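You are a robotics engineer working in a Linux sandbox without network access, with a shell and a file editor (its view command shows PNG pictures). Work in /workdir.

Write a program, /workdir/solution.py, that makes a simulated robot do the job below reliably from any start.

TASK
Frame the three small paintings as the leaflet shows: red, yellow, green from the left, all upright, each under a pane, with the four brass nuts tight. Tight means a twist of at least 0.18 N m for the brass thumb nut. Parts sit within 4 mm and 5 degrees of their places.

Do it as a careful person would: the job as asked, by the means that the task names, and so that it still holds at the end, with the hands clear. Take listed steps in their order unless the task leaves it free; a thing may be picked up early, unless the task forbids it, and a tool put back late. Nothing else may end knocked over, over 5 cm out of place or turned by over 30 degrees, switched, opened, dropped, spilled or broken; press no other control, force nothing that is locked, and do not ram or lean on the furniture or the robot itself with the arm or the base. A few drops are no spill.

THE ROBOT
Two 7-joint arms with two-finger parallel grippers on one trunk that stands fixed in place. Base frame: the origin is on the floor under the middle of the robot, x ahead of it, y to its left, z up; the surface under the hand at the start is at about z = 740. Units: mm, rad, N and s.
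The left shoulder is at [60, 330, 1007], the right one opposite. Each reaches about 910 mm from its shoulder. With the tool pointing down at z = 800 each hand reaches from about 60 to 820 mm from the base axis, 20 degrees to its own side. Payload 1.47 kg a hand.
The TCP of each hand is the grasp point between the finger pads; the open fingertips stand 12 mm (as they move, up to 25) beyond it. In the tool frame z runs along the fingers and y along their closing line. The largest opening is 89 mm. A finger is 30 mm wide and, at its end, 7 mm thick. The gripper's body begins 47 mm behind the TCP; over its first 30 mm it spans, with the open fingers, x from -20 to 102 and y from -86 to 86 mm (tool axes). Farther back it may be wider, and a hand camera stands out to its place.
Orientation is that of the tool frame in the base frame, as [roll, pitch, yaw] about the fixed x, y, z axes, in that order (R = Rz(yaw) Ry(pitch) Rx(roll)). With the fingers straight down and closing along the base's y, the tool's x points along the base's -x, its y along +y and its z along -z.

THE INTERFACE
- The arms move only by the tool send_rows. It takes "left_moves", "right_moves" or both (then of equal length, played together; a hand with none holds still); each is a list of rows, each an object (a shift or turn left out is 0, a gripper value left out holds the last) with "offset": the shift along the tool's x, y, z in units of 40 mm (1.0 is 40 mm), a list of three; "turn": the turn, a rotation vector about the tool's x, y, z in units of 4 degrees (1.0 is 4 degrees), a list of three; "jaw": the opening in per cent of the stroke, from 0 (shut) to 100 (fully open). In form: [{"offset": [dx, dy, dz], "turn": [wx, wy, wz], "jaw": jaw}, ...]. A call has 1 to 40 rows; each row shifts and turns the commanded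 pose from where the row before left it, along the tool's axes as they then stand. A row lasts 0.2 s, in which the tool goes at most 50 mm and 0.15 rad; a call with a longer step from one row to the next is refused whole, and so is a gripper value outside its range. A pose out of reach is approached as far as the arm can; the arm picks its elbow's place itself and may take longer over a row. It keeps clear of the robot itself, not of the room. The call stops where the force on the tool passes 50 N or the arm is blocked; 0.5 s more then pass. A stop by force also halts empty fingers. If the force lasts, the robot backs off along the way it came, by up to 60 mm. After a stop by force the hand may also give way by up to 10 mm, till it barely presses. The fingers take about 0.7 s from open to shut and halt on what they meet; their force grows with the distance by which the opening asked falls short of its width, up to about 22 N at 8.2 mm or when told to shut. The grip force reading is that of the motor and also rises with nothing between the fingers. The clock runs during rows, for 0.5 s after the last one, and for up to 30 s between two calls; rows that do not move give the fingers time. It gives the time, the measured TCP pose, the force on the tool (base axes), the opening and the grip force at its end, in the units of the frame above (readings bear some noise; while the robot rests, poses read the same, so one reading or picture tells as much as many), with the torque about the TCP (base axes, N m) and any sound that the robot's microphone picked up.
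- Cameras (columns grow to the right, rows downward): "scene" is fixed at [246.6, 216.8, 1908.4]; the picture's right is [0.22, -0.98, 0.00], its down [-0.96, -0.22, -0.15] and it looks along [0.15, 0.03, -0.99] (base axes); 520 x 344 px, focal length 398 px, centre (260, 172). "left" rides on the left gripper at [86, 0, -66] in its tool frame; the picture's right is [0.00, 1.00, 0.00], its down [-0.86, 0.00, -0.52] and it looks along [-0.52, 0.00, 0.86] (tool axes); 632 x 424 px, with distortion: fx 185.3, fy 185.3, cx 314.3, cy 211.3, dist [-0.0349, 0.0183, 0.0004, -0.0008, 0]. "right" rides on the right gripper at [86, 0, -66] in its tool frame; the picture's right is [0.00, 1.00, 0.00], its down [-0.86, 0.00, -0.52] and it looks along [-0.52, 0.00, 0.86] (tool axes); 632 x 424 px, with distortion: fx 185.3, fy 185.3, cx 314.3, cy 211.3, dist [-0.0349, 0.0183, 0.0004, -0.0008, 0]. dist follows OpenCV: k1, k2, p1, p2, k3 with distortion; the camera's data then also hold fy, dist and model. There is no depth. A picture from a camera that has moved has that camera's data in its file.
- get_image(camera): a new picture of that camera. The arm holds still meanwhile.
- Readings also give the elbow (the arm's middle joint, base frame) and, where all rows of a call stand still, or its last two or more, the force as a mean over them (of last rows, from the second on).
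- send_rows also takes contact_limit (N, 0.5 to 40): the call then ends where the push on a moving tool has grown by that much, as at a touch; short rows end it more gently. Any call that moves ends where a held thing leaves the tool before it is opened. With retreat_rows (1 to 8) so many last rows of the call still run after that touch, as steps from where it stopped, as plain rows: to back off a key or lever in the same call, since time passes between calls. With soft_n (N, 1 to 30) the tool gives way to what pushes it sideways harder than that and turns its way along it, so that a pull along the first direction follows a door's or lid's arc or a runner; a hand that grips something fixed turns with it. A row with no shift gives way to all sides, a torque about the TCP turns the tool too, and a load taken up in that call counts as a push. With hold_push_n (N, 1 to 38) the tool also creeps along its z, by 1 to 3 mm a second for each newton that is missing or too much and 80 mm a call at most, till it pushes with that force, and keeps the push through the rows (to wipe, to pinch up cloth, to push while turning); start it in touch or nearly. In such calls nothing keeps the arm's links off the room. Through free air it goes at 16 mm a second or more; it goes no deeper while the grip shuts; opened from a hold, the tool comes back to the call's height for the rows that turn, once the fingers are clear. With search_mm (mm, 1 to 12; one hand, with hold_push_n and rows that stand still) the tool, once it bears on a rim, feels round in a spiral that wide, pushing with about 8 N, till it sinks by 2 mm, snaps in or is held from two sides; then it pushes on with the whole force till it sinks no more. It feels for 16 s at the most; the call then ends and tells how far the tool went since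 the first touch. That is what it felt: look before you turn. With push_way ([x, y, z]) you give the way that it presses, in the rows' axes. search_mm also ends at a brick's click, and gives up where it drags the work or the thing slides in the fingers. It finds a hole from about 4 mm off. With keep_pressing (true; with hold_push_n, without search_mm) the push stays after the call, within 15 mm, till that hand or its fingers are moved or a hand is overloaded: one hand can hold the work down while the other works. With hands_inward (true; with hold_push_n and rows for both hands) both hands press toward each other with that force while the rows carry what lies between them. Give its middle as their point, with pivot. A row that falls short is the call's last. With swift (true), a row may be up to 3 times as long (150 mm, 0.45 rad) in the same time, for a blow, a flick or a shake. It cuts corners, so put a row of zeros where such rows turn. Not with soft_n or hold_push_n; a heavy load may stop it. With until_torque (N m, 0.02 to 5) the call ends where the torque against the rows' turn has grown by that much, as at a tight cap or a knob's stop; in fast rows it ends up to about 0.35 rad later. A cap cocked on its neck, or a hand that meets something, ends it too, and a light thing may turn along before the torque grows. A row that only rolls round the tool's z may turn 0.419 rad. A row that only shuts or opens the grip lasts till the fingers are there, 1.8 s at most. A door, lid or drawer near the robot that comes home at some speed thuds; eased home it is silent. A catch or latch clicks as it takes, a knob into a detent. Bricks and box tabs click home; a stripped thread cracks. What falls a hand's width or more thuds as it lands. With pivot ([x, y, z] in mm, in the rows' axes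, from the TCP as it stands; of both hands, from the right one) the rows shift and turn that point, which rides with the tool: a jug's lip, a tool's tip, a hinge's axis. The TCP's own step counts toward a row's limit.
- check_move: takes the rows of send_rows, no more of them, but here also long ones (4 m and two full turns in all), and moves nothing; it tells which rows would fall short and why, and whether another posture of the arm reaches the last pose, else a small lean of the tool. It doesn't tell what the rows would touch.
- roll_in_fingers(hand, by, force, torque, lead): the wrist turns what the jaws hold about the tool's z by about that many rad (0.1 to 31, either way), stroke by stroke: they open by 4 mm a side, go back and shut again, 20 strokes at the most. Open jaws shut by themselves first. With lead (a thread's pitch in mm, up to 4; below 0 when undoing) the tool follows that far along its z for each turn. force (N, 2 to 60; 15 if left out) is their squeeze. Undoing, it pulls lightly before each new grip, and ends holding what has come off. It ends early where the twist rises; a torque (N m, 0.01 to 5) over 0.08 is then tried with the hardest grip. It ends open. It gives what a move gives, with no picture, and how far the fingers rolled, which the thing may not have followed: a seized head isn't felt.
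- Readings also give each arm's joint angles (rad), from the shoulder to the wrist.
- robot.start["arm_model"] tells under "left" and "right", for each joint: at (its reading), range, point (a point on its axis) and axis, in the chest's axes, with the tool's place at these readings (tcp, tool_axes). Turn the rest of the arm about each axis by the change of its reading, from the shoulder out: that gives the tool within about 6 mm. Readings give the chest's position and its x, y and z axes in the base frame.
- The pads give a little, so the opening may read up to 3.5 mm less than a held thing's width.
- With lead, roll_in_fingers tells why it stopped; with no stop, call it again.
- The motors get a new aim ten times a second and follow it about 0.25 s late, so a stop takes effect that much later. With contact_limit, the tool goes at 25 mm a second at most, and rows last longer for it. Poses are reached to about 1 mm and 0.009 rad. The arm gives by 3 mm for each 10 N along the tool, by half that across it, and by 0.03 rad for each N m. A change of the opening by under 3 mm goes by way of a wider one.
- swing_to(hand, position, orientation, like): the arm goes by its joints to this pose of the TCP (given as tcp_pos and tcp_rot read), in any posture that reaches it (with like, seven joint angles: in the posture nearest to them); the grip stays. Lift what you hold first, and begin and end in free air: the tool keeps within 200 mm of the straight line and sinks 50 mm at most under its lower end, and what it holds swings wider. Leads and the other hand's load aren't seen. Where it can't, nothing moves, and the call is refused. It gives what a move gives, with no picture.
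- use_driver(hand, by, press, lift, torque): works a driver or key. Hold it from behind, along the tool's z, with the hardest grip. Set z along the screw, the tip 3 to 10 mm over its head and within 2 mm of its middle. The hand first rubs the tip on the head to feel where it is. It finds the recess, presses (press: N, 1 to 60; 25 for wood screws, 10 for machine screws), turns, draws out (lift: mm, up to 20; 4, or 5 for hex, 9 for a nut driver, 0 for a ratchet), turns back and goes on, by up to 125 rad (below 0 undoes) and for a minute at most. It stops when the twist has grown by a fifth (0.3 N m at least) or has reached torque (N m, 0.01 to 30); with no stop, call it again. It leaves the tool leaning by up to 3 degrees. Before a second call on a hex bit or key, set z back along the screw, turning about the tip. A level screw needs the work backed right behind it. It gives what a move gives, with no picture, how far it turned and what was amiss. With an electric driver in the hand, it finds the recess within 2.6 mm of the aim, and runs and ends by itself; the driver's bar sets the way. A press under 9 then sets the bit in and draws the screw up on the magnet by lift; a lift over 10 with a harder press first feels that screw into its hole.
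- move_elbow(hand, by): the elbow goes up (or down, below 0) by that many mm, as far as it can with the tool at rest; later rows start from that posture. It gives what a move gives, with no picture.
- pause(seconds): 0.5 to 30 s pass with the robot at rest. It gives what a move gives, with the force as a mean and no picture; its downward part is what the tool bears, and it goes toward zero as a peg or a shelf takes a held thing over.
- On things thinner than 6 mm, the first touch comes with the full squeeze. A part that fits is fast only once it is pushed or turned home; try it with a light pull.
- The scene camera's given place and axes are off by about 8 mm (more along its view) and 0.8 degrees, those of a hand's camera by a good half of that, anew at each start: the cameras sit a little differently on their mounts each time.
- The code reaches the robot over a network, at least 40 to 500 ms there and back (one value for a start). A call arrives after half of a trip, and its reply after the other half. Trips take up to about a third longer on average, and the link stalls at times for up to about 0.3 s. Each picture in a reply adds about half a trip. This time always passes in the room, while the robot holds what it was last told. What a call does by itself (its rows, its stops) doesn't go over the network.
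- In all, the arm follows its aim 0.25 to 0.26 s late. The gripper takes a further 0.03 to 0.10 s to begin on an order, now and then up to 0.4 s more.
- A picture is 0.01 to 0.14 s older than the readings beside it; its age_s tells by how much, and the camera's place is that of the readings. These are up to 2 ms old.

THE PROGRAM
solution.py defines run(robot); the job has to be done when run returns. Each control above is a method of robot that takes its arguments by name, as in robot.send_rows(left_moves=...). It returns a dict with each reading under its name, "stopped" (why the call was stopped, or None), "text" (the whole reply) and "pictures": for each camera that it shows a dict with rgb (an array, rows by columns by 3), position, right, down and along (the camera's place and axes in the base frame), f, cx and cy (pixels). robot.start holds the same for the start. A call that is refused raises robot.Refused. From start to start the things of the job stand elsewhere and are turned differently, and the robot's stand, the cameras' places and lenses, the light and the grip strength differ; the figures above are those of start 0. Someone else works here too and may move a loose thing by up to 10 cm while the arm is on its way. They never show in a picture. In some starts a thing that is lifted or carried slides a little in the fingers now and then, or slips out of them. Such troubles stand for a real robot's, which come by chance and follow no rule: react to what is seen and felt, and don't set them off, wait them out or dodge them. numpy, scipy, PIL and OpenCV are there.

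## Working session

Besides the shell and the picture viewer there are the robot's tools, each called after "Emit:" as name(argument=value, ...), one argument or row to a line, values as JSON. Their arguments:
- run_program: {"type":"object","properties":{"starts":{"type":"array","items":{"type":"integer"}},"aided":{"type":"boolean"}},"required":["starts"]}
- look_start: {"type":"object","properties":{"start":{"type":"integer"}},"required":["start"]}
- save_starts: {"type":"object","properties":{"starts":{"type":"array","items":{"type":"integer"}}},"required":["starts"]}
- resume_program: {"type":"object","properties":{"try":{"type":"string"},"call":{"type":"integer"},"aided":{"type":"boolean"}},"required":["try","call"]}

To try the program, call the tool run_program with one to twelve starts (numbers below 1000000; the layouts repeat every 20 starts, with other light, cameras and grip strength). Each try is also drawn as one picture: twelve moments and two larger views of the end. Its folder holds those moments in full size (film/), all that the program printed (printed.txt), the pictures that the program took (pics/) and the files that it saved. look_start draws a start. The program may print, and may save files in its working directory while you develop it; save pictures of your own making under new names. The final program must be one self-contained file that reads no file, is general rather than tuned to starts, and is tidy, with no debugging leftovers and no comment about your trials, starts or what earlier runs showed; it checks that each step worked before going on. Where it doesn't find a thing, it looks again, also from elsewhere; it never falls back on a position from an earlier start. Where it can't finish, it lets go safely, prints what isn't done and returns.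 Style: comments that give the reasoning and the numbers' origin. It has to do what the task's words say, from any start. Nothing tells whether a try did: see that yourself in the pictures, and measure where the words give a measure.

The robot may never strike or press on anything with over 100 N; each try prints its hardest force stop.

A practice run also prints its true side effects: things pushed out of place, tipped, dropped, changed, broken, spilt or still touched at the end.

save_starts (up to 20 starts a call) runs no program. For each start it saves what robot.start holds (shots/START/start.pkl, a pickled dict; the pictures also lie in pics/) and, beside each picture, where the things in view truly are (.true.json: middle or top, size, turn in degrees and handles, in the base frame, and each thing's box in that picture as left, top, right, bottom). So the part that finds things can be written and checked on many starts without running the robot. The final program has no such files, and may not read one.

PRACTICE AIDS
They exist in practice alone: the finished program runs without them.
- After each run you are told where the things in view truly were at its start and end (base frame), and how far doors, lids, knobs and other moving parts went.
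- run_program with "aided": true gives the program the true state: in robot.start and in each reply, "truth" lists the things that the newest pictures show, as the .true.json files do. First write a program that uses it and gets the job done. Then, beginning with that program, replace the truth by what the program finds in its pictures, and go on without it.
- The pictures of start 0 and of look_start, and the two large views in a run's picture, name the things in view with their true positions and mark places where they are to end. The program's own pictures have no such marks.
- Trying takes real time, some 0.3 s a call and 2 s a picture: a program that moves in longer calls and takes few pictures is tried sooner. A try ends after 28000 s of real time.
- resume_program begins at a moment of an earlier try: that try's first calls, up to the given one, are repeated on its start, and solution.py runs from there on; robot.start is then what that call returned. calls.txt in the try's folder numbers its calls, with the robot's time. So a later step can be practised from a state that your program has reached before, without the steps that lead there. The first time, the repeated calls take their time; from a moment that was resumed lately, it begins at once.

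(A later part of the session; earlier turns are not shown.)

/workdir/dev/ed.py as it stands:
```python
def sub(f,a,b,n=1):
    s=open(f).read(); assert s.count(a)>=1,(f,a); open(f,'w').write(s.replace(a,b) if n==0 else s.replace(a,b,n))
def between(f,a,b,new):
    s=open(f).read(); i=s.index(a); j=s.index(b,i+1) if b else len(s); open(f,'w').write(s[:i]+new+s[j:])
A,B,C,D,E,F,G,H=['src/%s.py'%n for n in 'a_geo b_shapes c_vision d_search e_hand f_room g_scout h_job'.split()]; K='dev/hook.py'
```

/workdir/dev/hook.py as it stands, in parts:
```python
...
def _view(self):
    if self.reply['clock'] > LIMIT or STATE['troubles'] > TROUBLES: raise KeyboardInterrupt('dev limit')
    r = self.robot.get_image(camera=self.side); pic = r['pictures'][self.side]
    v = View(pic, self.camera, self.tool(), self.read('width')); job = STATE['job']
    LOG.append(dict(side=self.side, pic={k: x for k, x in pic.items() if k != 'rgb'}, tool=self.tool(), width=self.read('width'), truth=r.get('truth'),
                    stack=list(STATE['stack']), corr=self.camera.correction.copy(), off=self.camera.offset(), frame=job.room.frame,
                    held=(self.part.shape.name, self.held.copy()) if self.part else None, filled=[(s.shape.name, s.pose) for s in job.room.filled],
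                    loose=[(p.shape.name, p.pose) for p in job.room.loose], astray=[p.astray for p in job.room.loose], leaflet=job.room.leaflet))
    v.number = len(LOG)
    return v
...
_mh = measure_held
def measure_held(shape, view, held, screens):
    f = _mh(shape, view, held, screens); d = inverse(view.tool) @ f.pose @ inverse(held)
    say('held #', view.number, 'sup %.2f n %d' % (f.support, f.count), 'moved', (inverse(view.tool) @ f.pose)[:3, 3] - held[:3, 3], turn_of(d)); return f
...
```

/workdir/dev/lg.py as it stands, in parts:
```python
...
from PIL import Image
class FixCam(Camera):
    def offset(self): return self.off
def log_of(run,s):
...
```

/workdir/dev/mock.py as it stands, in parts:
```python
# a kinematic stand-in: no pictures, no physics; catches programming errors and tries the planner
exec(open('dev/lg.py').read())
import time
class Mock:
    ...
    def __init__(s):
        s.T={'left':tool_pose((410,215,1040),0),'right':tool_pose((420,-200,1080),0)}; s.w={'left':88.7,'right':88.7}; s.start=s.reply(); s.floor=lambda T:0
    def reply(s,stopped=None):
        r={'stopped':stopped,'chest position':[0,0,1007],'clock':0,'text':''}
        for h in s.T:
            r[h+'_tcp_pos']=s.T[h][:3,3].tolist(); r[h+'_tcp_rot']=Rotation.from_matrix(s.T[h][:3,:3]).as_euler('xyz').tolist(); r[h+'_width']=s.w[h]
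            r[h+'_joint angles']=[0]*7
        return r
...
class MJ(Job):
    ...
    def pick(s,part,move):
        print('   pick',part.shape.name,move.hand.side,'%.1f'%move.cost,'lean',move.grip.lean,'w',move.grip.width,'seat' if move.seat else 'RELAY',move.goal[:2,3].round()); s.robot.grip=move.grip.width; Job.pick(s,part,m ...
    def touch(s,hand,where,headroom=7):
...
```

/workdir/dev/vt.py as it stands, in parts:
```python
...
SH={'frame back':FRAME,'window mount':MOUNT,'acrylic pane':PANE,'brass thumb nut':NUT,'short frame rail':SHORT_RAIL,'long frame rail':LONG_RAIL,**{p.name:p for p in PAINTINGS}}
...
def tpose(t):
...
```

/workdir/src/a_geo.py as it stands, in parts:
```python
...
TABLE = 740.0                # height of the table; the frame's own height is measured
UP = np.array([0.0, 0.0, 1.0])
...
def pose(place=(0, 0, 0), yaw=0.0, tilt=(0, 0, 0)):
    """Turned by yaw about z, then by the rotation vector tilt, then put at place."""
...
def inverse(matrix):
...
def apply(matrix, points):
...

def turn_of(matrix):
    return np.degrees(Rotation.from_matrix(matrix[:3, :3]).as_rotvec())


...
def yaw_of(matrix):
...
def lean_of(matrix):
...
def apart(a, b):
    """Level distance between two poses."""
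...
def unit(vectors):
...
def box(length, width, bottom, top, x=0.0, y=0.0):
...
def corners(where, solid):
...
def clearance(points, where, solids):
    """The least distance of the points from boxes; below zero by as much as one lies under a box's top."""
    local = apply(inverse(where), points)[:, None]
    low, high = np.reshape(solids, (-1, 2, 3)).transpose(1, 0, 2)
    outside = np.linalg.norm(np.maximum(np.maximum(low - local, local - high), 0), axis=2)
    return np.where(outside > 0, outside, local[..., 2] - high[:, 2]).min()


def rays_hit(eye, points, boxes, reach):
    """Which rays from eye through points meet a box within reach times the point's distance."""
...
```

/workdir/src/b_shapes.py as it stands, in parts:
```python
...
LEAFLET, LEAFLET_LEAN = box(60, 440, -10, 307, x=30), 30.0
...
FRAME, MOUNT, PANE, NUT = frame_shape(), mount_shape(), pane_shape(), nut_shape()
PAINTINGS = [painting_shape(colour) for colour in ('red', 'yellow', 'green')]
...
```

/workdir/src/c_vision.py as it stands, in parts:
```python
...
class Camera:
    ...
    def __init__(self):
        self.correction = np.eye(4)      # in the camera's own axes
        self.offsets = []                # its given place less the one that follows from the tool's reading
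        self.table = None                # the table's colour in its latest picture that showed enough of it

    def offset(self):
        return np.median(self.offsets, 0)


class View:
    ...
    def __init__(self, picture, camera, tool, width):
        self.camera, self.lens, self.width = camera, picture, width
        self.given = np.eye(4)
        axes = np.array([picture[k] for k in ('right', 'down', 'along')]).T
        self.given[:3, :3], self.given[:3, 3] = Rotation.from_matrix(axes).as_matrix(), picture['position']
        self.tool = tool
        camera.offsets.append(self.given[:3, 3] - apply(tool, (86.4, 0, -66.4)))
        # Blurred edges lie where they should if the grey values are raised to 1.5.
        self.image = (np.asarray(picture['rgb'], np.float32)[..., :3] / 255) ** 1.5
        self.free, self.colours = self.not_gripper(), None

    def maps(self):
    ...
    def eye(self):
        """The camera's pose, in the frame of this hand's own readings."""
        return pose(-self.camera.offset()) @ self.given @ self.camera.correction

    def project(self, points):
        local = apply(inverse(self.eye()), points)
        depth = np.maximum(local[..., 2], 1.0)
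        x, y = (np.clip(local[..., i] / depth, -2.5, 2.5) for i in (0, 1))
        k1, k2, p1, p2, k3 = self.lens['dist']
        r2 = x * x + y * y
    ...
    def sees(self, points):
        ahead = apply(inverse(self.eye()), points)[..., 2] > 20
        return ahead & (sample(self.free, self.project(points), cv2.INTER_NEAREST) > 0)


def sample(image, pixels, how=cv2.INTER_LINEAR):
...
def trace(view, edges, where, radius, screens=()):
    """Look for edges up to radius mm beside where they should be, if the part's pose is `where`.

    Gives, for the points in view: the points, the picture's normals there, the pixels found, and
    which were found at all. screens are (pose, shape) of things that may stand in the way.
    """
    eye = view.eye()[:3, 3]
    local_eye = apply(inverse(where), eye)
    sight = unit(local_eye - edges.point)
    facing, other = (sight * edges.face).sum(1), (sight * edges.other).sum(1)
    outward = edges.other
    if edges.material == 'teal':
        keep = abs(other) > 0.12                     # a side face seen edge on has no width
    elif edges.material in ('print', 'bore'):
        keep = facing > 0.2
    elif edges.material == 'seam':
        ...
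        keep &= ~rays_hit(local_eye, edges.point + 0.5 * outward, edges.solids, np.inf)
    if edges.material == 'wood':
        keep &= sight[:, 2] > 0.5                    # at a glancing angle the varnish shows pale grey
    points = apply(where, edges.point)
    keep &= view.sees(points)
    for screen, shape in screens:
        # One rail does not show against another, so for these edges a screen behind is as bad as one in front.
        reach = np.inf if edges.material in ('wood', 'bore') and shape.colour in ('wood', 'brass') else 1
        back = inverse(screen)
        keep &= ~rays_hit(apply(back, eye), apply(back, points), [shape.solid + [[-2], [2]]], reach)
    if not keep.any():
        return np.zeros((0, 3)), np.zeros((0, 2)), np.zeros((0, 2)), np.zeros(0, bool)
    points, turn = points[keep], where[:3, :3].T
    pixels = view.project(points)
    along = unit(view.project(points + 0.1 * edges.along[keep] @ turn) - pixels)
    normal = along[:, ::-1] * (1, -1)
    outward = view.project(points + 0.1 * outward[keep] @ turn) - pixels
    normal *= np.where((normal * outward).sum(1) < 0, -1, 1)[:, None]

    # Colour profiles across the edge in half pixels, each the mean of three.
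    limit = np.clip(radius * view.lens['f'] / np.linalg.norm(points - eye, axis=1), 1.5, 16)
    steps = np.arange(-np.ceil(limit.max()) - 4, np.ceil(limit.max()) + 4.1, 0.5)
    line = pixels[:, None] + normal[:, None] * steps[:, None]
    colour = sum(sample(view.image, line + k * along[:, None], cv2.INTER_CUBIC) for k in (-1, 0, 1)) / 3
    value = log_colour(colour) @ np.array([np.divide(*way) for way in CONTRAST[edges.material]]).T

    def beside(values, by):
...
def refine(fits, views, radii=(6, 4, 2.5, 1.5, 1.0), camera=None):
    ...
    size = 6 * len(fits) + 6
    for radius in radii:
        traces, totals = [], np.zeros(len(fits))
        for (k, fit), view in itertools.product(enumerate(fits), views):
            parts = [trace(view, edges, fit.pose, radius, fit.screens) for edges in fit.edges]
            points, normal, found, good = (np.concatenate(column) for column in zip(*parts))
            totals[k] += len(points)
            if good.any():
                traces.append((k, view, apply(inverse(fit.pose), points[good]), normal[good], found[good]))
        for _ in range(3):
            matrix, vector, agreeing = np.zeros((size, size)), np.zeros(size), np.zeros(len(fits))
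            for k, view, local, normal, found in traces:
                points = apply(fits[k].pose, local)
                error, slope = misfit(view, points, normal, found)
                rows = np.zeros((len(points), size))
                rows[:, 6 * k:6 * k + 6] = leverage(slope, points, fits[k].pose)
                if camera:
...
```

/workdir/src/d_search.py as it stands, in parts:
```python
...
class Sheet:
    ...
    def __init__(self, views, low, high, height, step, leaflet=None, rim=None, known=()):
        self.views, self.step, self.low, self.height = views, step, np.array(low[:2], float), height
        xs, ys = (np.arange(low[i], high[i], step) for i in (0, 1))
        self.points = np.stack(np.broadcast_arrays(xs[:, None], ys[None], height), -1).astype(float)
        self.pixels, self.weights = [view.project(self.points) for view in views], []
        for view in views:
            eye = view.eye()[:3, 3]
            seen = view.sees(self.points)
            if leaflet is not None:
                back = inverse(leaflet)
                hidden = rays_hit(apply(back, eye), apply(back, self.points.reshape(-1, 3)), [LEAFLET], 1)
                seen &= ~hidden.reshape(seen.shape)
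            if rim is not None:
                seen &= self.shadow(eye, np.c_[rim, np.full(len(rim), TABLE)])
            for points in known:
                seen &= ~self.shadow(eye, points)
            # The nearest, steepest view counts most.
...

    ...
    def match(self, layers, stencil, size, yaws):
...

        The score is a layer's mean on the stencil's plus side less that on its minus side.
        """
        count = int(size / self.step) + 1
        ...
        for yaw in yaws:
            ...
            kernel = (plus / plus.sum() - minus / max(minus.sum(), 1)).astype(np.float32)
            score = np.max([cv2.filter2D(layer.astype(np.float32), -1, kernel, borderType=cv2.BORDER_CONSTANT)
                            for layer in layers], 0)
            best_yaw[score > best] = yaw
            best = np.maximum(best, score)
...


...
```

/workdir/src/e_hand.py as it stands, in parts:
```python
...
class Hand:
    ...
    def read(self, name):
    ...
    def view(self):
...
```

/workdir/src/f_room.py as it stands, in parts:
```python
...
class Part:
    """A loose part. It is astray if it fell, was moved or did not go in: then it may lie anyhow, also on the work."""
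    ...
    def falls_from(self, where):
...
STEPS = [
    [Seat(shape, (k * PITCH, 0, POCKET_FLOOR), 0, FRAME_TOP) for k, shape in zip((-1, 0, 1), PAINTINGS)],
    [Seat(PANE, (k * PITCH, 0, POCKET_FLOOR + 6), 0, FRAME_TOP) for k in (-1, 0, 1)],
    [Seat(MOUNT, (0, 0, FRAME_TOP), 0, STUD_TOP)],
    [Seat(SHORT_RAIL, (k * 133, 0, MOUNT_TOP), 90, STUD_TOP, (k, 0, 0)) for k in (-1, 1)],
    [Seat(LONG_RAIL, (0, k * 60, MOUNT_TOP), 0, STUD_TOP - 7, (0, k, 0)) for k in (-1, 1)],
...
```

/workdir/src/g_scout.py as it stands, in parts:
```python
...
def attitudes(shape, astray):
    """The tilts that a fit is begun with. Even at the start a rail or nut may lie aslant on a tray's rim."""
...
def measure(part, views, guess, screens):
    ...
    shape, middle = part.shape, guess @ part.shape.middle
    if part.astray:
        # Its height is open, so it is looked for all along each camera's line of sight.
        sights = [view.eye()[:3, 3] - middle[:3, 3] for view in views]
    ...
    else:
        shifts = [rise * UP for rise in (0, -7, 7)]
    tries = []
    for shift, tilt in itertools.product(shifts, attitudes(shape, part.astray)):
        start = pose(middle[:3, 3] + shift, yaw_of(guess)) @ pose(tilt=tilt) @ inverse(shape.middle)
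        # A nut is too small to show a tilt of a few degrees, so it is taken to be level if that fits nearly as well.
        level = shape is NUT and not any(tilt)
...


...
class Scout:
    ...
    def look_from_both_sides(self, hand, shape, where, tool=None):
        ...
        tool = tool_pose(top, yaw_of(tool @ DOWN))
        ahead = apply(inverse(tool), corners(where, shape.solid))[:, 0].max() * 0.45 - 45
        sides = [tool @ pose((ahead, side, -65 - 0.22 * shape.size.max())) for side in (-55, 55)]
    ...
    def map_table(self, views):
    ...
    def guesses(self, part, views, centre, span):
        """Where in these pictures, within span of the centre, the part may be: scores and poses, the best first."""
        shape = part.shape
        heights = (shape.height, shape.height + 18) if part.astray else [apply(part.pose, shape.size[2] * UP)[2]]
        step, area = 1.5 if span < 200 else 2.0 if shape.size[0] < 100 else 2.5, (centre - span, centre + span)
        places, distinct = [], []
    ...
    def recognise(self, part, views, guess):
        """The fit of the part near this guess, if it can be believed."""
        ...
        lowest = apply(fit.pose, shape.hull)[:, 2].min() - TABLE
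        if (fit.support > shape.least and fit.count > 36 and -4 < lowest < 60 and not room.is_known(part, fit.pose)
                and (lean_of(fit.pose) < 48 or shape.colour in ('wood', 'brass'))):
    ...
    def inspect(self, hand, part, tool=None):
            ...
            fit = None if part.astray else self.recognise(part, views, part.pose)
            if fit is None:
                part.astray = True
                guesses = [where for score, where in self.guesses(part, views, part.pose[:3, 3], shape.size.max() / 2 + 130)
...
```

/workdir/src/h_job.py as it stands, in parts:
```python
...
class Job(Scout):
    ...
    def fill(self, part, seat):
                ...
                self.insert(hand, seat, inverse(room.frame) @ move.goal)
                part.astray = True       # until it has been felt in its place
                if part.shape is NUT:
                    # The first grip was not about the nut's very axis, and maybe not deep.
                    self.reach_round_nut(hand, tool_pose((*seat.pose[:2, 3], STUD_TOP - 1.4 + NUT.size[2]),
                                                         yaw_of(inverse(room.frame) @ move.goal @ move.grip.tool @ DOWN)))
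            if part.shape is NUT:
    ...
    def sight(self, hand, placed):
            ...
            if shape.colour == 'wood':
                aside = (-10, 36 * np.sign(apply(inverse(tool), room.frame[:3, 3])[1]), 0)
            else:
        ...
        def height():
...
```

```bash
cd /workdir && sed -i "s/s.start=s.reply(); s.floor/s.grip=33; s.start=s.reply(); s.floor/" dev/mock.py && grep -l "frame_shift" runs/018_*/trace.txt runs/017_*/trace.txt; (time python dev/mock.py 018 3 10 5 6 8 9 > /tmp/m1.txt 2>&1 &) ; python dev/mock.py 018 11 12 14 17 18 19 > /tmp/m2.txt 2>&1; sleep 5; cat /tmp/m1.txt /tmp/m2.txt | awk '/pick/{ if ($0 ~ /RELAY/) r++; split($0,a," "); n++; next} {print $0, (n? "picks " n " relays " r:""); n=0; r=0}'; for s in 3 10 5 6 8 9 11 12 14 17 18 19; do echo $s $(grep -c ' pick ' runs/018_start$s/trace.txt) $(grep -c RELAY runs/018_start$s/trace.txt); done | tr '\n' ';'
```

```text
runs/018_start10/trace.txt
runs/018_start11/trace.txt
runs/018_start3/trace.txt
runs/017_start1/trace.txt
runs/017_start10/trace.txt
runs/017_start11/trace.txt
runs/017_start3/trace.txt
== 3 15 
Traceback (most recent call last): 
  File "/workdir/dev/mock.py", line 49, in <module> 
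    print('==',s,len(r.loose)); j.do(); j.finish(); print(len(r.filled),'filled %.0f s'%(time.time()-t0)) 
                                ~~~~^^ 
  File "sol", line 1613, in do 
  File "sol", line 1621, in persist 
  File "sol", line 1630, in fill_one 
  File "sol", line 1655, in fill 
                                                                           ^^^^^^^^^^^^^^ picks 2 relays 1
AttributeError: 'Grip' object has no attribute 'lean' 
== 11 15 
Traceback (most recent call last): 
  File "/workdir/dev/mock.py", line 49, in <module> 
    print('==',s,len(r.loose)); j.do(); j.finish(); print(len(r.filled),'filled %.0f s'%(time.time()-t0)) 
                                ~~~~^^ 
  File "sol", line 1613, in do 
  File "sol", line 1621, in persist 
  File "sol", line 1630, in fill_one 
  File "sol", line 1655, in fill 
                                                                           ^^^^^^^^^^^^^^ picks 2 relays 1
AttributeError: 'Grip' object has no attribute 'lean' 
3 24 6;10 23 7;5 15 0;6 20 4;8 20 0;9 18 0;11 23 5;12 4 0;14 17 0;17 15 0;18 18 1;19 19 3;
real	0m4.082s
user	0m3.762s
sys	0m0.277s
```

```bash
cd /workdir && sed -i "s/'lean',move.grip.lean,/'lean %.0f'%lean_of(move.grip.tool@DOWN),/" dev/mock.py; python dev/mock.py 018 3 10 5 6 8 9 > /tmp/m1.txt 2>&1 & python dev/mock.py 018 11 12 14 17 18 19 > /tmp/m2.txt 2>&1; wait; cat /tmp/m1.txt /tmp/m2.txt | awk '/pick/{ if ($0 ~ /RELAY/) r++; n++; next} {print substr($0,1,150), (n? "picks " n " relays " r:""); n=0; r=0}'; head -26 /tmp/m1.txt
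```

```text
== 3 15 
15 filled 44 s picks 19 relays 4
== 10 15 
15 filled 64 s picks 21 relays 6
== 5 15 
15 filled 13 s picks 16 relays 1
== 6 15 
15 filled 15 s picks 17 relays 2
== 8 15 
15 filled 9 s picks 15 relays 0
== 9 15 
15 filled 10 s picks 15 relays 0
[('brass', 120), ('brass', 16), ('bore', 32), ('brass', 120), ('brass', 16), ('bore', 32), ('brass', 120), ('brass', 16), ('bore', 32), ('brass', 120) 
== 11 15 
15 filled 51 s picks 20 relays 5
== 12 15 
15 filled 11 s picks 15 relays 0
== 14 15 
15 filled 12 s picks 15 relays 0
== 17 15 
15 filled 12 s picks 15 relays 0
== 18 15 
15 filled 20 s picks 16 relays 1
== 19 15 
15 filled 21 s picks 18 relays 3
[('brass', 120), ('brass', 16), ('bore', 32), ('brass', 120), ('brass', 16), ('bore', 32), ('brass', 120), ('brass', 16), ('bore', 32), ('brass', 120) 
== 3 15
   pick green painting left 0.6 lean 0 w 52 seat [488.  90.]
   pick yellow painting right 0.8 lean 0 w 52 seat [567. 112.]
   pick red painting right 12.6 lean 0 w 52 RELAY [635. -88.]
   pick red painting left 0.6 lean 0 w 52 seat [646. 135.]
   pick pane right 0.0 lean 0 w 52 seat [567. 112.]
   pick pane right 0.2 lean 0 w 52 seat [488.  90.]
   pick pane right 14.3 lean 0 w 52 RELAY [482. 240.]
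   pick pane left 24.8 lean 0 w 52 seat [646. 135.]
   pick window mount left 1.2 lean 0 w 36 seat [567. 112.]
   pick short rail left 0.0 lean 0 w 24 seat [695. 149.]
   pick short rail left 0.0 lean 0 w 24 seat [439.  76.]
   pick long rail left 1.5 lean 0 w 24 seat [550. 170.]
   pick long rail left 1.5 lean 0 w 24 seat [583.  54.]
   pick nut right 0.0 lean 0 w 26 seat [423. 133.]
   pick nut right 0.0 lean 0 w 26 seat [456.  18.]
   pick nut right 12.0 lean 0 w 26 RELAY [636.   0.]
   pick nut left 10.0 lean 0 w 26 seat [678. 206.]
   pick nut right 12.3 lean 0 w 26 RELAY [636.   0.]
   pick nut left 10.3 lean 0 w 26 seat [711.  91.]
15 filled 44 s
== 10 15
   pick long rail right 3.0 lean 0 w 24 RELAY [ 586. -504.]
   pick red painting right 0.0 lean 0 w 52 seat [494. 139.]
   pick yellow painting right 0.0 lean 0 w 52 seat [576. 133.]
   pick green painting right 12.0 lean 0 w 52 RELAY [540. -24.]
```

```bash
cd /workdir && cat > dev/off.py <<'EOF'
# offline replay of inspect on logged picture pairs
exec(open('dev/lg.py').read())
class R0:
    start={'chest position':[0,0,1007]}
ALL=[s for step in STEPS for s in step]; BY={s.name:s for s in SH.values()}
def job_of(L,cams):
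    j=Job(R0()); j.map_table([L[n]['view'] for n in (1,2,3,4)]); return j
def state(j,l):
    r=j.room; r.frame,r.leaflet=l['frame'],l['leaflet']
    r.filled=[s for s in ALL if any(n==s.shape.name and np.allclose(p,s.pose) for n,p in l['filled'])]
    r.loose=[Part(BY[n],p,a) for (n,p),a in zip(l['loose'],l.get('astray',[False]*99))]
def err(shape,w,l):
    ts=[t for t in l['truth'] if SH.get(t['name']) is shape]
    if not ts: return 'no truth'
    c=(w@shape.middle)[:3,3]; t=min(ts,key=lambda t:np.linalg.norm(c-t['centre']))
    return 'E %s yaw %.1f lean %.0f/%d z %d'%((c-t['centre']).round(1),0 if shape is NUT else (yaw_of(w)-t['yaw']+90)%180-90,lean_of(w),t['tilt'],t['centre'][2])
def replay(j,L,n,shape,near,drop=60):
    state(j,L[n]); r=j.room; V=[L[n]['view'],L[n+1]['view']]
    r.loose=[p for p in r.loose if p.shape is not shape or apart(p.pose,near)>drop]
    part=Part(shape,near); part.falls_from(near); t0=time.time()
    g=[(s,w) for s,w in j.guesses(part,V,part.pose[:3,3],shape.size.max()/2+130) if s>.25][:3]
    out=[]
    for s,w in g+[(0,part.pose)]:
        f=j.recognise(part,V,w)
        out.append(f)
        print('    guess %.2f %s'%(s,w[:2,3].round()),'->', 'None' if f is None else 'sup %.2f n %d %s'%(f.support,f.count,err(shape,f.pose,L[n])))
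    print('   %.1f s'%(time.time()-t0)); return out,V
EOF
cat > dev/o1.py <<'EOF'
exec(open('dev/off.py').read())
# every inspect pair that shows a displaced part (tilted, or on the frame and not seated)
for run,s in [a.split('/') for a in sys.argv[1:]]:
    L,cams=log_of(run,s); j=job_of(L,cams); n=10; done=[]
    while n<len(L)-1:
        a,b=L[n],L[n+1]
        if a['stack'][-1]==b['stack'][-1]=='inspect' and a['side']==b['side']:
            mid=(a['tool'][:3,3]+b['tool'][:3,3])/2
            for t in a['truth']:
                sh=SH.get(t['name'])
                if sh in (None,FRAME) or np.linalg.norm(mid[:2]-t['centre'][:2])>90+sh.size.max()/4: continue
                w=tpose(t); onf=clearance([t['centre']],a['frame'],box(300,150,0,70))<=0
                seated=any(x.shape is sh and np.linalg.norm((a['frame']@x.pose@sh.middle)[:3,3]-t['centre'])<2.5 for x in ALL)
                key=(t['name'],tuple(t['centre']))
                if (t['tilt']>4 or onf) and not seated and done.count(key)<2:
                    done.append(key); print(run,s,'#',n,t['name'],t['centre'],'tilt',t['tilt'],'on frame' if onf else '')
                    replay(j,L,n,sh,pose((*(mid[:2]*.4+np.array(t['centre'][:2])*.6),0),t['yaw']+25))
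            n+=1
        n+=1
EOF
python dev/o1.py 016/18 017/2 018/12 018/18 > /tmp/o1.txt 2>&1 & python dev/o1.py 018/5 018/8 018/14 018/9 018/6 > /tmp/o2.txt 2>&1; wait; cat /tmp/o1.txt /tmp/o2.txt | cut -c1-150
```

```text
Still running in the background as job /tmp/bash_jobs.1000/8b6005f567f4 (pid 6960).
```

```bash
cd /workdir && cat /tmp/o1.txt /tmp/o2.txt | cut -c1-150; top -bn1 | head -12
```

```text
016 18 # 53 red painting [573.0, 209.0, 757.0] tilt 0 on frame
    guess 0.00 [549. 175.] -> None
   9.8 s
016 18 # 53 acrylic pane [571.0, 45.0, 762.0] tilt 0 on frame
    guess 0.29 [604. -54.] -> None
    guess 0.28 [605.  -3.] -> None
    guess 0.00 [548.  76.] -> None
   28.7 s
016 18 # 53 yellow painting [570.0, 127.0, 757.0] tilt 0 on frame
    guess 0.00 [547. 126.] -> sup 0.50 n 72 E [-23.8   2.5  21. ] yaw -0.1 lean 18/0 z 757
   10.9 s
016 18 # 53 acrylic pane [572.0, 209.0, 762.0] tilt 0 on frame
    guess 0.00 [549. 175.] -> None
   10.9 s
016 18 # 53 green painting [571.0, 45.0, 757.0] tilt 0 on frame
    guess 0.00 [548.  76.] -> None
   11.0 s
016 18 # 53 acrylic pane [571.0, 126.0, 762.0] tilt 0 on frame
    guess 0.28 [605.  -2.] -> None
    guess 0.00 [548. 125.] -> None
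   21.5 s
016 18 # 53 window mount [526.0, 130.0, 788.0] tilt 17 on frame
    guess 0.78 [521. 130.] -> sup 1.00 n 355 E [-0.4  0.2 -0.2] yaw -0.1 lean 17/17 z 788
    guess 0.00 [521. 127.] -> None
   25.5 s
016 18 # 55 red painting [573.0, 209.0, 757.0] tilt 0 on frame
    guess 0.00 [546. 178.] -> None
   10.5 s
016 18 # 55 acrylic pane [571.0, 45.0, 762.0] tilt 0 on frame
    guess 0.00 [545.  80.] -> None
   9.0 s
016 18 # 55 yellow painting [570.0, 127.0, 757.0] tilt 0 on frame
    guess 0.00 [544. 129.] -> sup 0.47 n 67 E [-47.6  -1.1  14.3] yaw 4.6 lean 27/0 z 757
   10.3 s
016 18 # 55 acrylic pane [572.0, 209.0, 762.0] tilt 0 on frame
    guess 0.00 [546. 178.] -> None
   11.4 s
016 18 # 55 green painting [571.0, 45.0, 757.0] tilt 0 on frame
    guess 0.00 [545.  80.] -> None
   10.7 s
016 18 # 55 acrylic pane [571.0, 126.0, 762.0] tilt 0 on frame
    guess 0.25 [598.  -2.] -> None
    guess 0.00 [545. 129.] -> None
   20.0 s
016 18 # 55 window mount [526.0, 130.0, 788.0] tilt 17 on frame
    guess 0.80 [523. 131.] -> sup 0.99 n 374 E [-0.4  0.2 -0.1] yaw -0.1 lean 17/17 z 788
    guess 0.00 [518. 131.] -> None
   27.5 s
016 18 # 61 window mount [571.0, 122.0, 792.0] tilt 0 on frame
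    guess 0.79 [564. 121.] -> sup 0.99 n 421 E [-0.7  0.2 -0.1] yaw 0.4 lean 0/0 z 792
    guess 0.28 [448. 209.] -> None
    guess 0.27 [441.  31.] -> None
    guess 0.00 [566. 121.] -> None
   50.8 s
016 18 # 65 window mount [524.0, 129.0, 789.0] tilt 18 on frame
    guess 0.77 [519. 130.] -> sup 1.00 n 366 E [-0.8  0.4 -0.4] yaw 0.7 lean 18/18 z 789
    guess 0.00 [519. 128.] -> None
   25.6 s
016 18 # 67 window mount [524.0, 129.0, 789.0] tilt 18 on frame
    guess 0.79 [521. 129.] -> sup 1.00 n 363 E [-0.7  0.1 -0.5] yaw 0.7 lean 18/18 z 789
    guess 0.00 [516. 129.] -> None
   26.9 s
016 18 # 80 window mount [568.0, 178.0, 767.0] tilt 0 on frame
    guess 0.96 [569. 180.] -> sup 1.00 n 426 E [-0.7 -0.3 -0.4] yaw 0.5 lean 0/0 z 767
    guess 0.00 [562. 185.] -> None
   25.0 s
017 2 # 39 acrylic pane [451.0, 137.0, 767.0] tilt 0 on frame
    guess 0.61 [452. 138.] -> sup 0.88 n 99 E [ 0.3 -0.3 -0.3] yaw -0.9 lean 1/0 z 767
    guess 0.40 [448. 153.] -> sup 0.87 n 97 E [ 0.3 -0.3 -0.3] yaw -0.9 lean 1/0 z 767
    guess 0.31 [509. 117.] -> None
    guess 0.00 [454. 148.] -> sup 0.89 n 98 E [ 0.3 -0.3 -0.4] yaw -0.9 lean 1/0 z 767
   37.1 s
017 2 # 68 long frame rail [499.0, 617.0, 753.0] tilt 8 
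    guess 0.89 [503. 618.] -> sup 0.87 n 350 E [-0.2  0.5 -0.5] yaw -1.1 lean 8/8 z 753
    guess 0.00 [508. 615.] -> None
   44.5 s
018 12 # 32 yellow painting [533.0, 177.0, 768.0] tilt 0 on frame
    guess 0.41 [532. 187.] -> sup 0.59 n 85 E [-0.1 -0.   0.8] yaw -0.1 lean 4/0 z 768
    guess 0.00 [520. 192.] -> None
   19.6 s
018 12 # 32 green painting [540.0, 146.0, 773.0] tilt 10 on frame
    guess 0.73 [541. 146.] -> sup 1.00 n 144 E [ 0.1  0.2 -1.1] yaw 0.2 lean 11/10 z 773
    guess 0.00 [525. 173.] -> sup 0.60 n 86 E [-7.  30.9 -4.1] yaw 4.9 lean 4/10 z 773
   19.8 s
018 12 # 34 yellow painting [533.0, 177.0, 768.0] tilt 0 on frame
    guess 0.42 [533. 185.] -> sup 0.62 n 90 E [-0.4  0.3 -0.9] yaw -0.1 lean 0/0 z 768
    guess 0.00 [518. 183.] -> None
   20.5 s
018 12 # 34 green painting [540.0, 146.0, 773.0] tilt 10 on frame
    guess 0.70 [541. 145.] -> sup 1.00 n 144 E [ 0.3  0.5 -0.9] yaw 0.1 lean 10/10 z 773
    guess 0.00 [523. 165.] -> sup 0.62 n 90 E [-7.4 31.3 -5.9] yaw 4.9 lean 0/10 z 773
   20.5 s
018 18 # 44 window mount [546.0, 152.0, 781.0] tilt 6 on frame
    guess 0.91 [544. 155.] -> sup 0.99 n 419 E [-0.1  0.1  0.5] yaw -0.2 lean 6/6 z 781
    guess 0.29 [432. 247.] -> None
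    guess 0.00 [539. 142.] -> None
   39.1 s
018 18 # 52 short frame rail [400.0, -331.0, 755.0] tilt 7 
    guess 0.94 [ 401. -324.] -> sup 0.88 n 209 E [ 0.2  0.1 -0.5] yaw 0.2 lean 7/7 z 755
    guess 0.00 [ 401. -335.] -> sup 0.87 n 208 E [ 0.2  0.1 -0.5] yaw 0.2 lean 7/7 z 755
   44.5 s
018 18 # 55 short frame rail [396.0, -331.0, 755.0] tilt 7 
    guess 0.93 [ 395. -327.] -> sup 0.87 n 204 E [-0.2  0.4 -0. ] yaw 0.1 lean 7/7 z 755
    guess 0.00 [ 397. -335.] -> sup 0.87 n 205 E [-0.2  0.4 -0. ] yaw 0.1 lean 7/7 z 755
   40.0 s
top - 01:40:52 up  8:06,  0 users,  load average: 1.20, 1.65, 1.22
Tasks: 76 total, 2 running, 74 sleep, 0 d-sleep, 0 stopped, 0 zombie
%Cpu(s): 50.0 us,  4.5 sy,  0.0 ni, 43.2 id,  2.3 wa,  0.0 hi,  0.0 si,  0.0 st 
MiB Mem :   3987.3 total,   3270.8 free,    642.0 used,    308.0 buff/cache     
MiB Swap:      0.0 total,      0.0 free,      0.0 used.   3345.2 avail Mem 

  PID USER      PR  NI    VIRT    RES    SHR S  %CPU  %MEM     TIME+ COMMAND
 6965 agent     20   0  805836 344332  52736 R  98.3   8.4  12:09.31 python3.13
 7100 agent     20   0    8484   5596   3336 R   4.9   0.1   0:00.01 top
    1 root      10 -10   68324  13932   9816 S   0.0   0.3   3:08.20 process_a+
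    2 root      20   0       0      0      0 S   0.0   0.0   0:00.00 kthreadd
    3 root      20   0       0      0      0 S   0.0   0.0   0:00.00 pool_work+
```

```bash
cd /workdir && kill -- -$(cat /tmp/bash_jobs.1000/8b6005f567f4/pid); cat /tmp/o2.txt | cut -c1-150; cat > /tmp/p1.py <<'EOF'
exec(open('dev/off.py').read())
import cProfile,pstats
L,cams=log_of('018',5); j=job_of(L,cams)
t=[t for t in L[78]['truth'] if t['tilt']>90][0]; print(t)
cProfile.run("replay(j,L,78,NUT,tpose(t),20)",'/tmp/prof'); pstats.Stats('/tmp/prof').sort_stats('cumtime').print_stats(22)
EOF
python /tmp/p1.py | cut -c1-150 | grep -v '^$'
```

```text
{'name': 'brass thumb nut', 'centre': [578.0, 12.0, 747.0], 'size': [26.0, 25.0, 14.0], 'yaw': -127.0, 'tilt': 180, 'foot_top_z': [740.0, 754.0]}
    guess 0.88 [580.  10.] -> sup 0.65 n 64 E [ 0.3 -0.8  0.3] yaw 0.0 lean 180/180 z 747
    guess 0.81 [561. 100.] -> None
    guess 0.78 [548. 115.] -> None
    guess 0.00 [578.  12.] -> sup 0.65 n 65 E [ 0.3 -0.8  0.4] yaw 0.0 lean 180/180 z 747
   254.4 s
Tue Dec 22 01:45:18 2026    /tmp/prof
         41592270 function calls (41592256 primitive calls) in 254.452 seconds
   Ordered by: cumulative time
   List reduced from 354 to 22 due to restriction <22>
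   ncalls  tottime  percall  cumtime  percall filename:lineno(function)
        1    0.000    0.000  254.452  254.452 {built-in method builtins.exec}
        1    0.000    0.000  254.452  254.452 <string>:1(<module>)
        1    0.000    0.000  254.452  254.452 <string>:17(replay)
        4    0.003    0.001  254.174   63.543 sol:1527(recognise)
        4    0.056    0.014  254.168   63.542 sol:1235(measure)
      955    5.966    0.006  253.821    0.266 sol:477(refine)
    34362   23.374    0.001  162.238    0.005 sol:372(trace)
   266198   29.697    0.000   94.298    0.000 sol:331(project)
    34224    3.255    0.000   53.784    0.002 sol:442(misfit)
   570650    1.990    0.000   32.192    0.000 sol:30(inverse)
   334938    4.574    0.000   31.632    0.000 sol:327(eye)
   354082   16.801    0.000   28.787    0.000 sol:21(pose)
   229084   16.301    0.000   23.888    0.000 sol:86(rays_hit)
    34366    1.066    0.000   20.665    0.001 sol:357(sees)
   827362   13.041    0.000   13.650    0.000 sol:34(apply)
    34362    4.370    0.000   12.922    0.000 sol:38(turn_of)
   798594    3.933    0.000   12.905    0.000 sol:334(<genexpr>)
  1183053   12.719    0.000   12.719    0.000 {method 'reduce' of 'numpy.ufunc' objects}
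   189828    1.123    0.000   11.585    0.000 sol:420(beside)
    31638    0.790    0.000   10.507    0.000 {built-in method builtins.sum}
```

```bash
cd /workdir && cat > /tmp/e4.py <<'EOF'
exec(open('dev/ed.py').read())
sub(C,'''        self.offsets = []                # its given place less the one that follows from the tool's reading
        self.table = None                # the table's colour in its latest picture that showed enough of it

    def offset(self):
        return np.median(self.offsets, 0)
''','''        self.offsets = []                # its given place less the one that follows from the tool's reading ...
        self.offset = None               # ... and their median
        self.table = None                # the table's colour in its latest picture that showed enough of it
''')
sub(C,'''        camera.offsets.append(self.given[:3, 3] - apply(tool, (86.4, 0, -66.4)))
''','''        camera.offsets.append(self.given[:3, 3] - apply(tool, (86.4, 0, -66.4)))
        camera.offset = np.median(camera.offsets, 0)
''')
sub(C,'''        return pose(-self.camera.offset()) @ self.given @ self.camera.correction

    def project(self, points):
        local = apply(inverse(self.eye()), points)
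        depth = np.maximum(local[..., 2], 1.0)
        x, y = (np.clip(local[..., i] / depth, -2.5, 2.5) for i in (0, 1))
''','''        eye = self.given @ self.camera.correction
        eye[:3, 3] -= self.camera.offset
        return eye

    def project(self, points):
        local = relative(self.eye(), points)
        flat = (local[..., :2] / np.maximum(local[..., 2:], 1.0)).clip(-2.5, 2.5)
        x, y = flat[..., 0], flat[..., 1]
''')
sub(C,"ahead = apply(inverse(self.eye()), points)[..., 2] > 20","ahead = relative(self.eye(), points)[..., 2] > 20")
sub(C,"local_eye = apply(inverse(where), eye)","local_eye = relative(where, eye)")
sub(C,'''        back = inverse(screen)
        keep &= ~rays_hit(apply(back, eye), apply(back, points), [shape.solid + [[-2], [2]]], reach)''',
'''        keep &= ~rays_hit(relative(screen, eye), relative(screen, points), [shape.solid + [[-2], [2]]], reach)''')
sub(C,'''    pixels = view.project(points)
    along = unit(view.project(points + 0.1 * edges.along[keep] @ turn) - pixels)
    normal = along[:, ::-1] * (1, -1)
    outward = view.project(points + 0.1 * outward[keep] @ turn) - pixels
    normal *= np.where((normal * outward).sum(1) < 0, -1, 1)[:, None]
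''','''    pixels, along, outward = view.project(points + 0.1 * np.array([0 * points, edges.along[keep], outward[keep]]) @ turn)
    along = unit(along - pixels)
    normal = along[:, ::-1] * (1, -1)
    normal *= np.where((normal * (outward - pixels)).sum(1) < 0, -1, 1)[:, None]
''')
sub(C,'''    pixels = view.project(points)
    slope = np.stack([((view.project(points + 0.01 * axis) - pixels) * normal).sum(1) * 100 for axis in np.eye(3)], 1)
    return ((pixels - found) * normal).sum(1), slope''','''    errors = ((view.project(points + 0.01 * np.eye(4, 3, -1)[:, None]) - found) * normal).sum(2)
    return errors[0], (errors[1:] - errors[0]).T * 100''')
sub(C,"apply(inverse(fit.pose), points[good])","relative(fit.pose, points[good])")
sub(A,'''def turn_of(matrix):''','''def relative(matrix, points):
    """Points in the axes of a pose."""
    return (np.asarray(points, float) - matrix[:3, 3]) @ matrix[:3, :3]


def turn_of(matrix):''')
sub(A,"local = apply(inverse(where), points)[:, None]","local = relative(where, points)[:, None]")
sub(D,'''                back = inverse(leaflet)
                hidden = rays_hit(apply(back, eye), apply(back, self.points.reshape(-1, 3)), [LEAFLET], 1)''',
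'''                hidden = rays_hit(relative(leaflet, eye), relative(leaflet, self.points.reshape(-1, 3)), [LEAFLET], 1)''')
sub(D,'''        The score is a layer's mean on the stencil's plus side less that on its minus side.
''','''        The score is a layer's mean on the stencil's plus side less that on its minus side. The best
        layer counts in full, and a second one that agrees with it adds a little.
''')
sub(D,'''            score = np.max([cv2.filter2D(layer.astype(np.float32), -1, kernel, borderType=cv2.BORDER_CONSTANT)
                            for layer in layers], 0)
''','''            scores = np.sort([cv2.filter2D(layer.astype(np.float32), -1, kernel, borderType=cv2.BORDER_CONSTANT)
                              for layer in layers], 0)
            score = scores[-1] + 0.3 * np.maximum(scores[-2:-1], 0).sum(0)
''')
sub(G,"ahead = apply(inverse(tool), corners(where, shape.solid))","ahead = relative(tool, corners(where, shape.solid))")
sub(H,"np.sign(apply(inverse(tool), room.frame[:3, 3])[1])","np.sign(relative(tool, room.frame[:3, 3])[1])")
between(G,'''    if part.astray:
        # Its height is open''','''        # A nut is too small''','''    tries = []
    for rise, tilt in itertools.product((0, -7, 7), attitudes(shape, part.astray)):
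        start = pose(middle[:3, 3] + rise * UP, yaw_of(guess)) @ pose(tilt=tilt) @ inverse(shape.middle)
''')
sub(G,'''        heights = (shape.height, shape.height + 18) if part.astray else [apply(part.pose, shape.size[2] * UP)[2]]
''','''        # It may lie on anything from the table to the studs; two pictures agree only at its true height.
        heights = TABLE + shape.size[2] + (np.arange(2, 51, 8) if len(views) > 1 else np.array([8, 26]))
''')
sub(G,'''        if (fit.support > shape.least and''','''        if shape in PAINTINGS and colour_share(shape, fit.pose, views) < 0.25:       # all three have the same edges
            return None
        if (fit.support > shape.least and''')
sub(G,'''def measure_held(''','''def colour_share(shape, where, views):
    """How much of a painting at this pose has the painting's colour, in the view that shows the most of it."""
    points = apply(where, list(itertools.product(range(-21, 22, 3), range(-33, 34, 3), [shape.size[2]])))
    return max(np.mean(sample(view.maps()[shape.colour], view.project(points)) * view.sees(points)) for view in views)


def measure_held(''')
between(G,'''                part.astray = True
                guesses =''','''            if fit is None:
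                # What lies off''','''                part.astray = True
                places = self.guesses(part, views, part.pose[:3, 3], shape.size.max() / 2 + 130)
                guesses = [where for score, where in places if score > 0.25][:3]
                fit = next(filter(None, (self.recognise(part, views, where) for where in guesses + [part.pose])), None)
''')
sub(K,"off=self.camera.offset()","off=self.camera.offset")
sub('dev/lg.py','''class FixCam(Camera):
    def offset(self): return self.off''','''class FixCam(Camera):
    offset=property(lambda s:s.off,lambda s,v:None)''')
sub('dev/off.py',"out.append(f)\n","out.append(f)\n        if f and shape in PAINTINGS: print('    share %.2f'%colour_share(shape,f.pose,V))\n")
sub('dev/off.py',"err(shape,f.pose,L[n])))\n","err(shape,f.pose,L[n])))\n        if f: break\n")
sub('dev/o1.py',"<2.5 for x in ALL)","<2.5 for x in ALL) or t['centre'][2]<764 and onf and t['tilt']<2")
sub('dev/o1.py',"done.count(key)<2","done.count(key)<(2 if sh is NUT else 1)")
EOF
python /tmp/e4.py;  timeout 500 python -u dev/o1.py 016/18 017/2 018/12 018/18 > /tmp/o1.txt 2>&1 & timeout 500 python -u dev/o1.py 018/5 018/8 018/14 018/9 018/6 > /tmp/o2.txt 2>&1; wait; cat /tmp/o1.txt /tmp/o2.txt | cut -c1-150
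```

```text
016 18 # 53 window mount [526.0, 130.0, 788.0] tilt 17 on frame
    guess 0.96 [526. 130.] -> sup 1.00 n 355 E [-0.4  0.2 -0.2] yaw -0.1 lean 17/17 z 788
   7.5 s
016 18 # 61 window mount [571.0, 122.0, 792.0] tilt 0 on frame
    guess 0.99 [571. 121.] -> sup 0.99 n 421 E [-0.7  0.2 -0.1] yaw 0.4 lean 0/0 z 792
   7.8 s
016 18 # 65 window mount [524.0, 129.0, 789.0] tilt 18 on frame
    guess 0.95 [522. 130.] -> sup 1.00 n 365 E [-0.8  0.4 -0.4] yaw 0.7 lean 18/18 z 789
   8.4 s
016 18 # 80 window mount [568.0, 178.0, 767.0] tilt 0 on frame
    guess 0.97 [569. 177.] -> sup 1.00 n 416 E [-0.7 -0.3 -0.4] yaw 0.5 lean 0/0 z 767
   8.5 s
017 2 # 39 acrylic pane [451.0, 137.0, 767.0] tilt 0 on frame
    guess 0.63 [452. 136.] -> sup 0.87 n 97 E [ 0.3 -0.3 -0.3] yaw -0.9 lean 1/0 z 767
   8.2 s
017 2 # 68 long frame rail [499.0, 617.0, 753.0] tilt 8 
    guess 0.89 [503. 618.] -> sup 0.87 n 350 E [-0.3  0.5 -0.5] yaw -1.1 lean 8/8 z 753
   8.7 s
018 12 # 32 yellow painting [533.0, 177.0, 768.0] tilt 0 on frame
    share 0.44
    guess 0.40 [531. 184.] -> sup 0.59 n 85 E [-0.  -0.1  0.9] yaw -0.1 lean 4/0 z 768
   3.6 s
018 12 # 32 green painting [540.0, 146.0, 773.0] tilt 10 on frame
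    share 0.75
    guess 0.72 [540. 146.] -> sup 1.00 n 144 E [ 0.1  0.2 -1.1] yaw 0.2 lean 11/10 z 773
   3.9 s
018 18 # 44 window mount [546.0, 152.0, 781.0] tilt 6 on frame
    guess 0.95 [547. 152.] -> sup 0.99 n 419 E [-0.1  0.1  0.5] yaw -0.2 lean 6/6 z 781
   8.1 s
018 18 # 52 short frame rail [400.0, -331.0, 755.0] tilt 7 
    guess 0.95 [ 401. -327.] -> sup 0.88 n 209 E [ 0.2  0.1 -0.5] yaw 0.2 lean 7/7 z 755
   6.3 s
018 18 # 55 short frame rail [396.0, -331.0, 755.0] tilt 7 
    guess 0.94 [ 395. -327.] -> sup 0.87 n 204 E [-0.2  0.4 -0. ] yaw 0.1 lean 7/7 z 755
   5.9 s
018 5 # 58 long frame rail [577.0, 600.0, 756.0] tilt 14 
    guess 0.93 [579. 599.] -> sup 0.78 n 307 E [-0.5 -0.1 -1. ] yaw 0.3 lean 13/14 z 756
   7.8 s
018 5 # 78 brass thumb nut [578.0, 12.0, 747.0] tilt 180 
    guess 1.01 [558. 102.] -> None
    guess 0.95 [548. 117.] -> None
    guess 0.93 [581.  11.] -> sup 0.79 n 79 E [ 0.2 -0.8  0.1] yaw 0.0 lean 172/180 z 747
   22.2 s
018 5 # 80 brass thumb nut [578.0, 12.0, 747.0] tilt 180 
    guess 1.06 [577.  12.] -> sup 0.60 n 58 E [ 0.   0.1 -0.7] yaw 0.0 lean 180/180 z 747
   8.4 s
018 8 # 24 green painting [496.0, 77.0, 761.0] tilt 12 
    share 0.76
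    guess 0.73 [497.  75.] -> sup 1.00 n 144 E [ 0.5 -0.5 -0.1] yaw 0.5 lean 12/12 z 761
   3.9 s
018 8 # 40 acrylic pane [617.0, 216.0, 764.0] tilt 5 on frame
    guess 0.69 [614. 218.] -> sup 0.76 n 90 E [-0.3 -0.9  0.9] yaw 0.3 lean 6/5 z 764
   7.3 s
018 8 # 55 acrylic pane [616.0, 216.0, 764.0] tilt 6 on frame
    guess 0.00 [582. 211.] -> None
   6.7 s
018 8 # 55 window mount [534.0, 193.0, 769.0] tilt 1 on frame
    guess 0.94 [535. 195.] -> sup 0.96 n 356 E [ 0.1  0.2 -0.2] yaw 0.1 lean 1/1 z 769
   8.1 s
018 8 # 63 window mount [534.0, 194.0, 769.0] tilt 1 on frame
    guess 0.95 [535. 194.] -> sup 0.96 n 352 E [ 0.   0.1 -0.4] yaw -0.0 lean 1/1 z 769
   8.4 s
018 8 # 67 window mount [533.0, 193.0, 769.0] tilt 1 on frame
    guess 0.95 [532. 193.] -> sup 0.96 n 342 E [ 0.5  0.2 -0.2] yaw -0.0 lean 1/1 z 769
   8.4 s
018 8 # 87 window mount [535.0, 193.0, 769.0] tilt 1 on frame
    guess 0.95 [534. 193.] -> sup 0.93 n 325 E [-0.1 -0.1 -0. ] yaw 0.0 lean 1/1 z 769
   9.0 s
018 14 # 37 acrylic pane [558.0, 59.0, 764.0] tilt 4 on frame
    guess 0.33 [408. -68.] -> sup 0.68 n 41 E [-149.8 -126.9   24.7] yaw 77.6 lean 30/4 z 764
   8.1 s
018 14 # 140 window mount [540.0, 141.0, 769.0] tilt 2 on frame
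    guess 0.86 [540. 141.] -> None
    guess 0.57 [525. 156.] -> None
    guess 0.00 [545.  86.] -> None
   12.1 s
018 14 # 140 short frame rail [567.0, 9.0, 778.0] tilt 2 on frame
    guess 0.91 [570.   8.] -> sup 0.67 n 157 E [-0.2 -0.4 -0.9] yaw -0.1 lean 4/2 z 778
   5.8 s
018 14 # 144 window mount [540.0, 140.0, 769.0] tilt 2 on frame
    guess 0.94 [539. 141.] -> sup 0.92 n 187 E [-0.3 -0.1  1.2] yaw 0.1 lean 2/2 z 769
   8.5 s
018 9 # 49 long frame rail [448.0, 671.0, 754.0] tilt 6 
    guess 0.90 [449. 671.] -> sup 0.82 n 329 E [-0.3  0.4 -0.4] yaw 0.3 lean 7/6 z 754
   8.9 s
018 9 # 58 brass thumb nut [309.0, -184.0, 750.0] tilt 23 
    guess 1.03 [ 371. -190.] -> sup 0.68 n 68 E [-0.9  0.2 -0.2] yaw 0.0 lean 0/0 z 753
   7.0 s
018 9 # 66 brass thumb nut [309.0, -184.0, 750.0] tilt 23 
    guess 1.10 [ 314. -183.] -> sup 0.64 n 67 E [ 0.7  0.3 -0.1] yaw 0.0 lean 26/23 z 750
   6.2 s
018 9 # 90 long frame rail [477.0, 188.0, 776.0] tilt 0 on frame
    guess 0.00 [437. 137.] -> None
   11.6 s
018 9 # 90 brass thumb nut [474.0, 54.0, 789.0] tilt 0 on frame
    guess 1.26 [409.  36.] -> sup 0.69 n 64 E [-0.   0.7 -0.1] yaw 0.0 lean 0/0 z 747
   9.2 s
018 9 # 93 brass thumb nut [474.0, 54.0, 789.0] tilt 0 on frame
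    guess 1.19 [409.  39.] -> sup 0.86 n 83 E [-0.1  0.7  0.2] yaw 0.0 lean 0/0 z 747
   9.6 s
018 6 # 17 short frame rail [538.0, -365.0, 752.0] tilt 5 
    guess 0.95 [ 541. -363.] -> sup 0.85 n 163 E [-0.3 -0.6 -1.1] yaw -0.3 lean 6/5 z 752
   5.5 s
018 6 # 56 long frame rail [542.0, 33.0, 779.0] tilt 2 on frame
    guess 0.78 [550.  33.] -> sup 0.70 n 191 E [ 0.5  0.3 -0.4] yaw 0.1 lean 4/2 z 779
   9.2 s
018 6 # 87 window mount [547.0, 95.0, 767.0] tilt 0 on frame
    guess 0.57 [546.  91.] -> None
    guess 0.38 [653. 113.] -> None
    guess 0.37 [688.  81.] -> None
    guess 0.00 [510.  68.] -> None
   11.6 s
```

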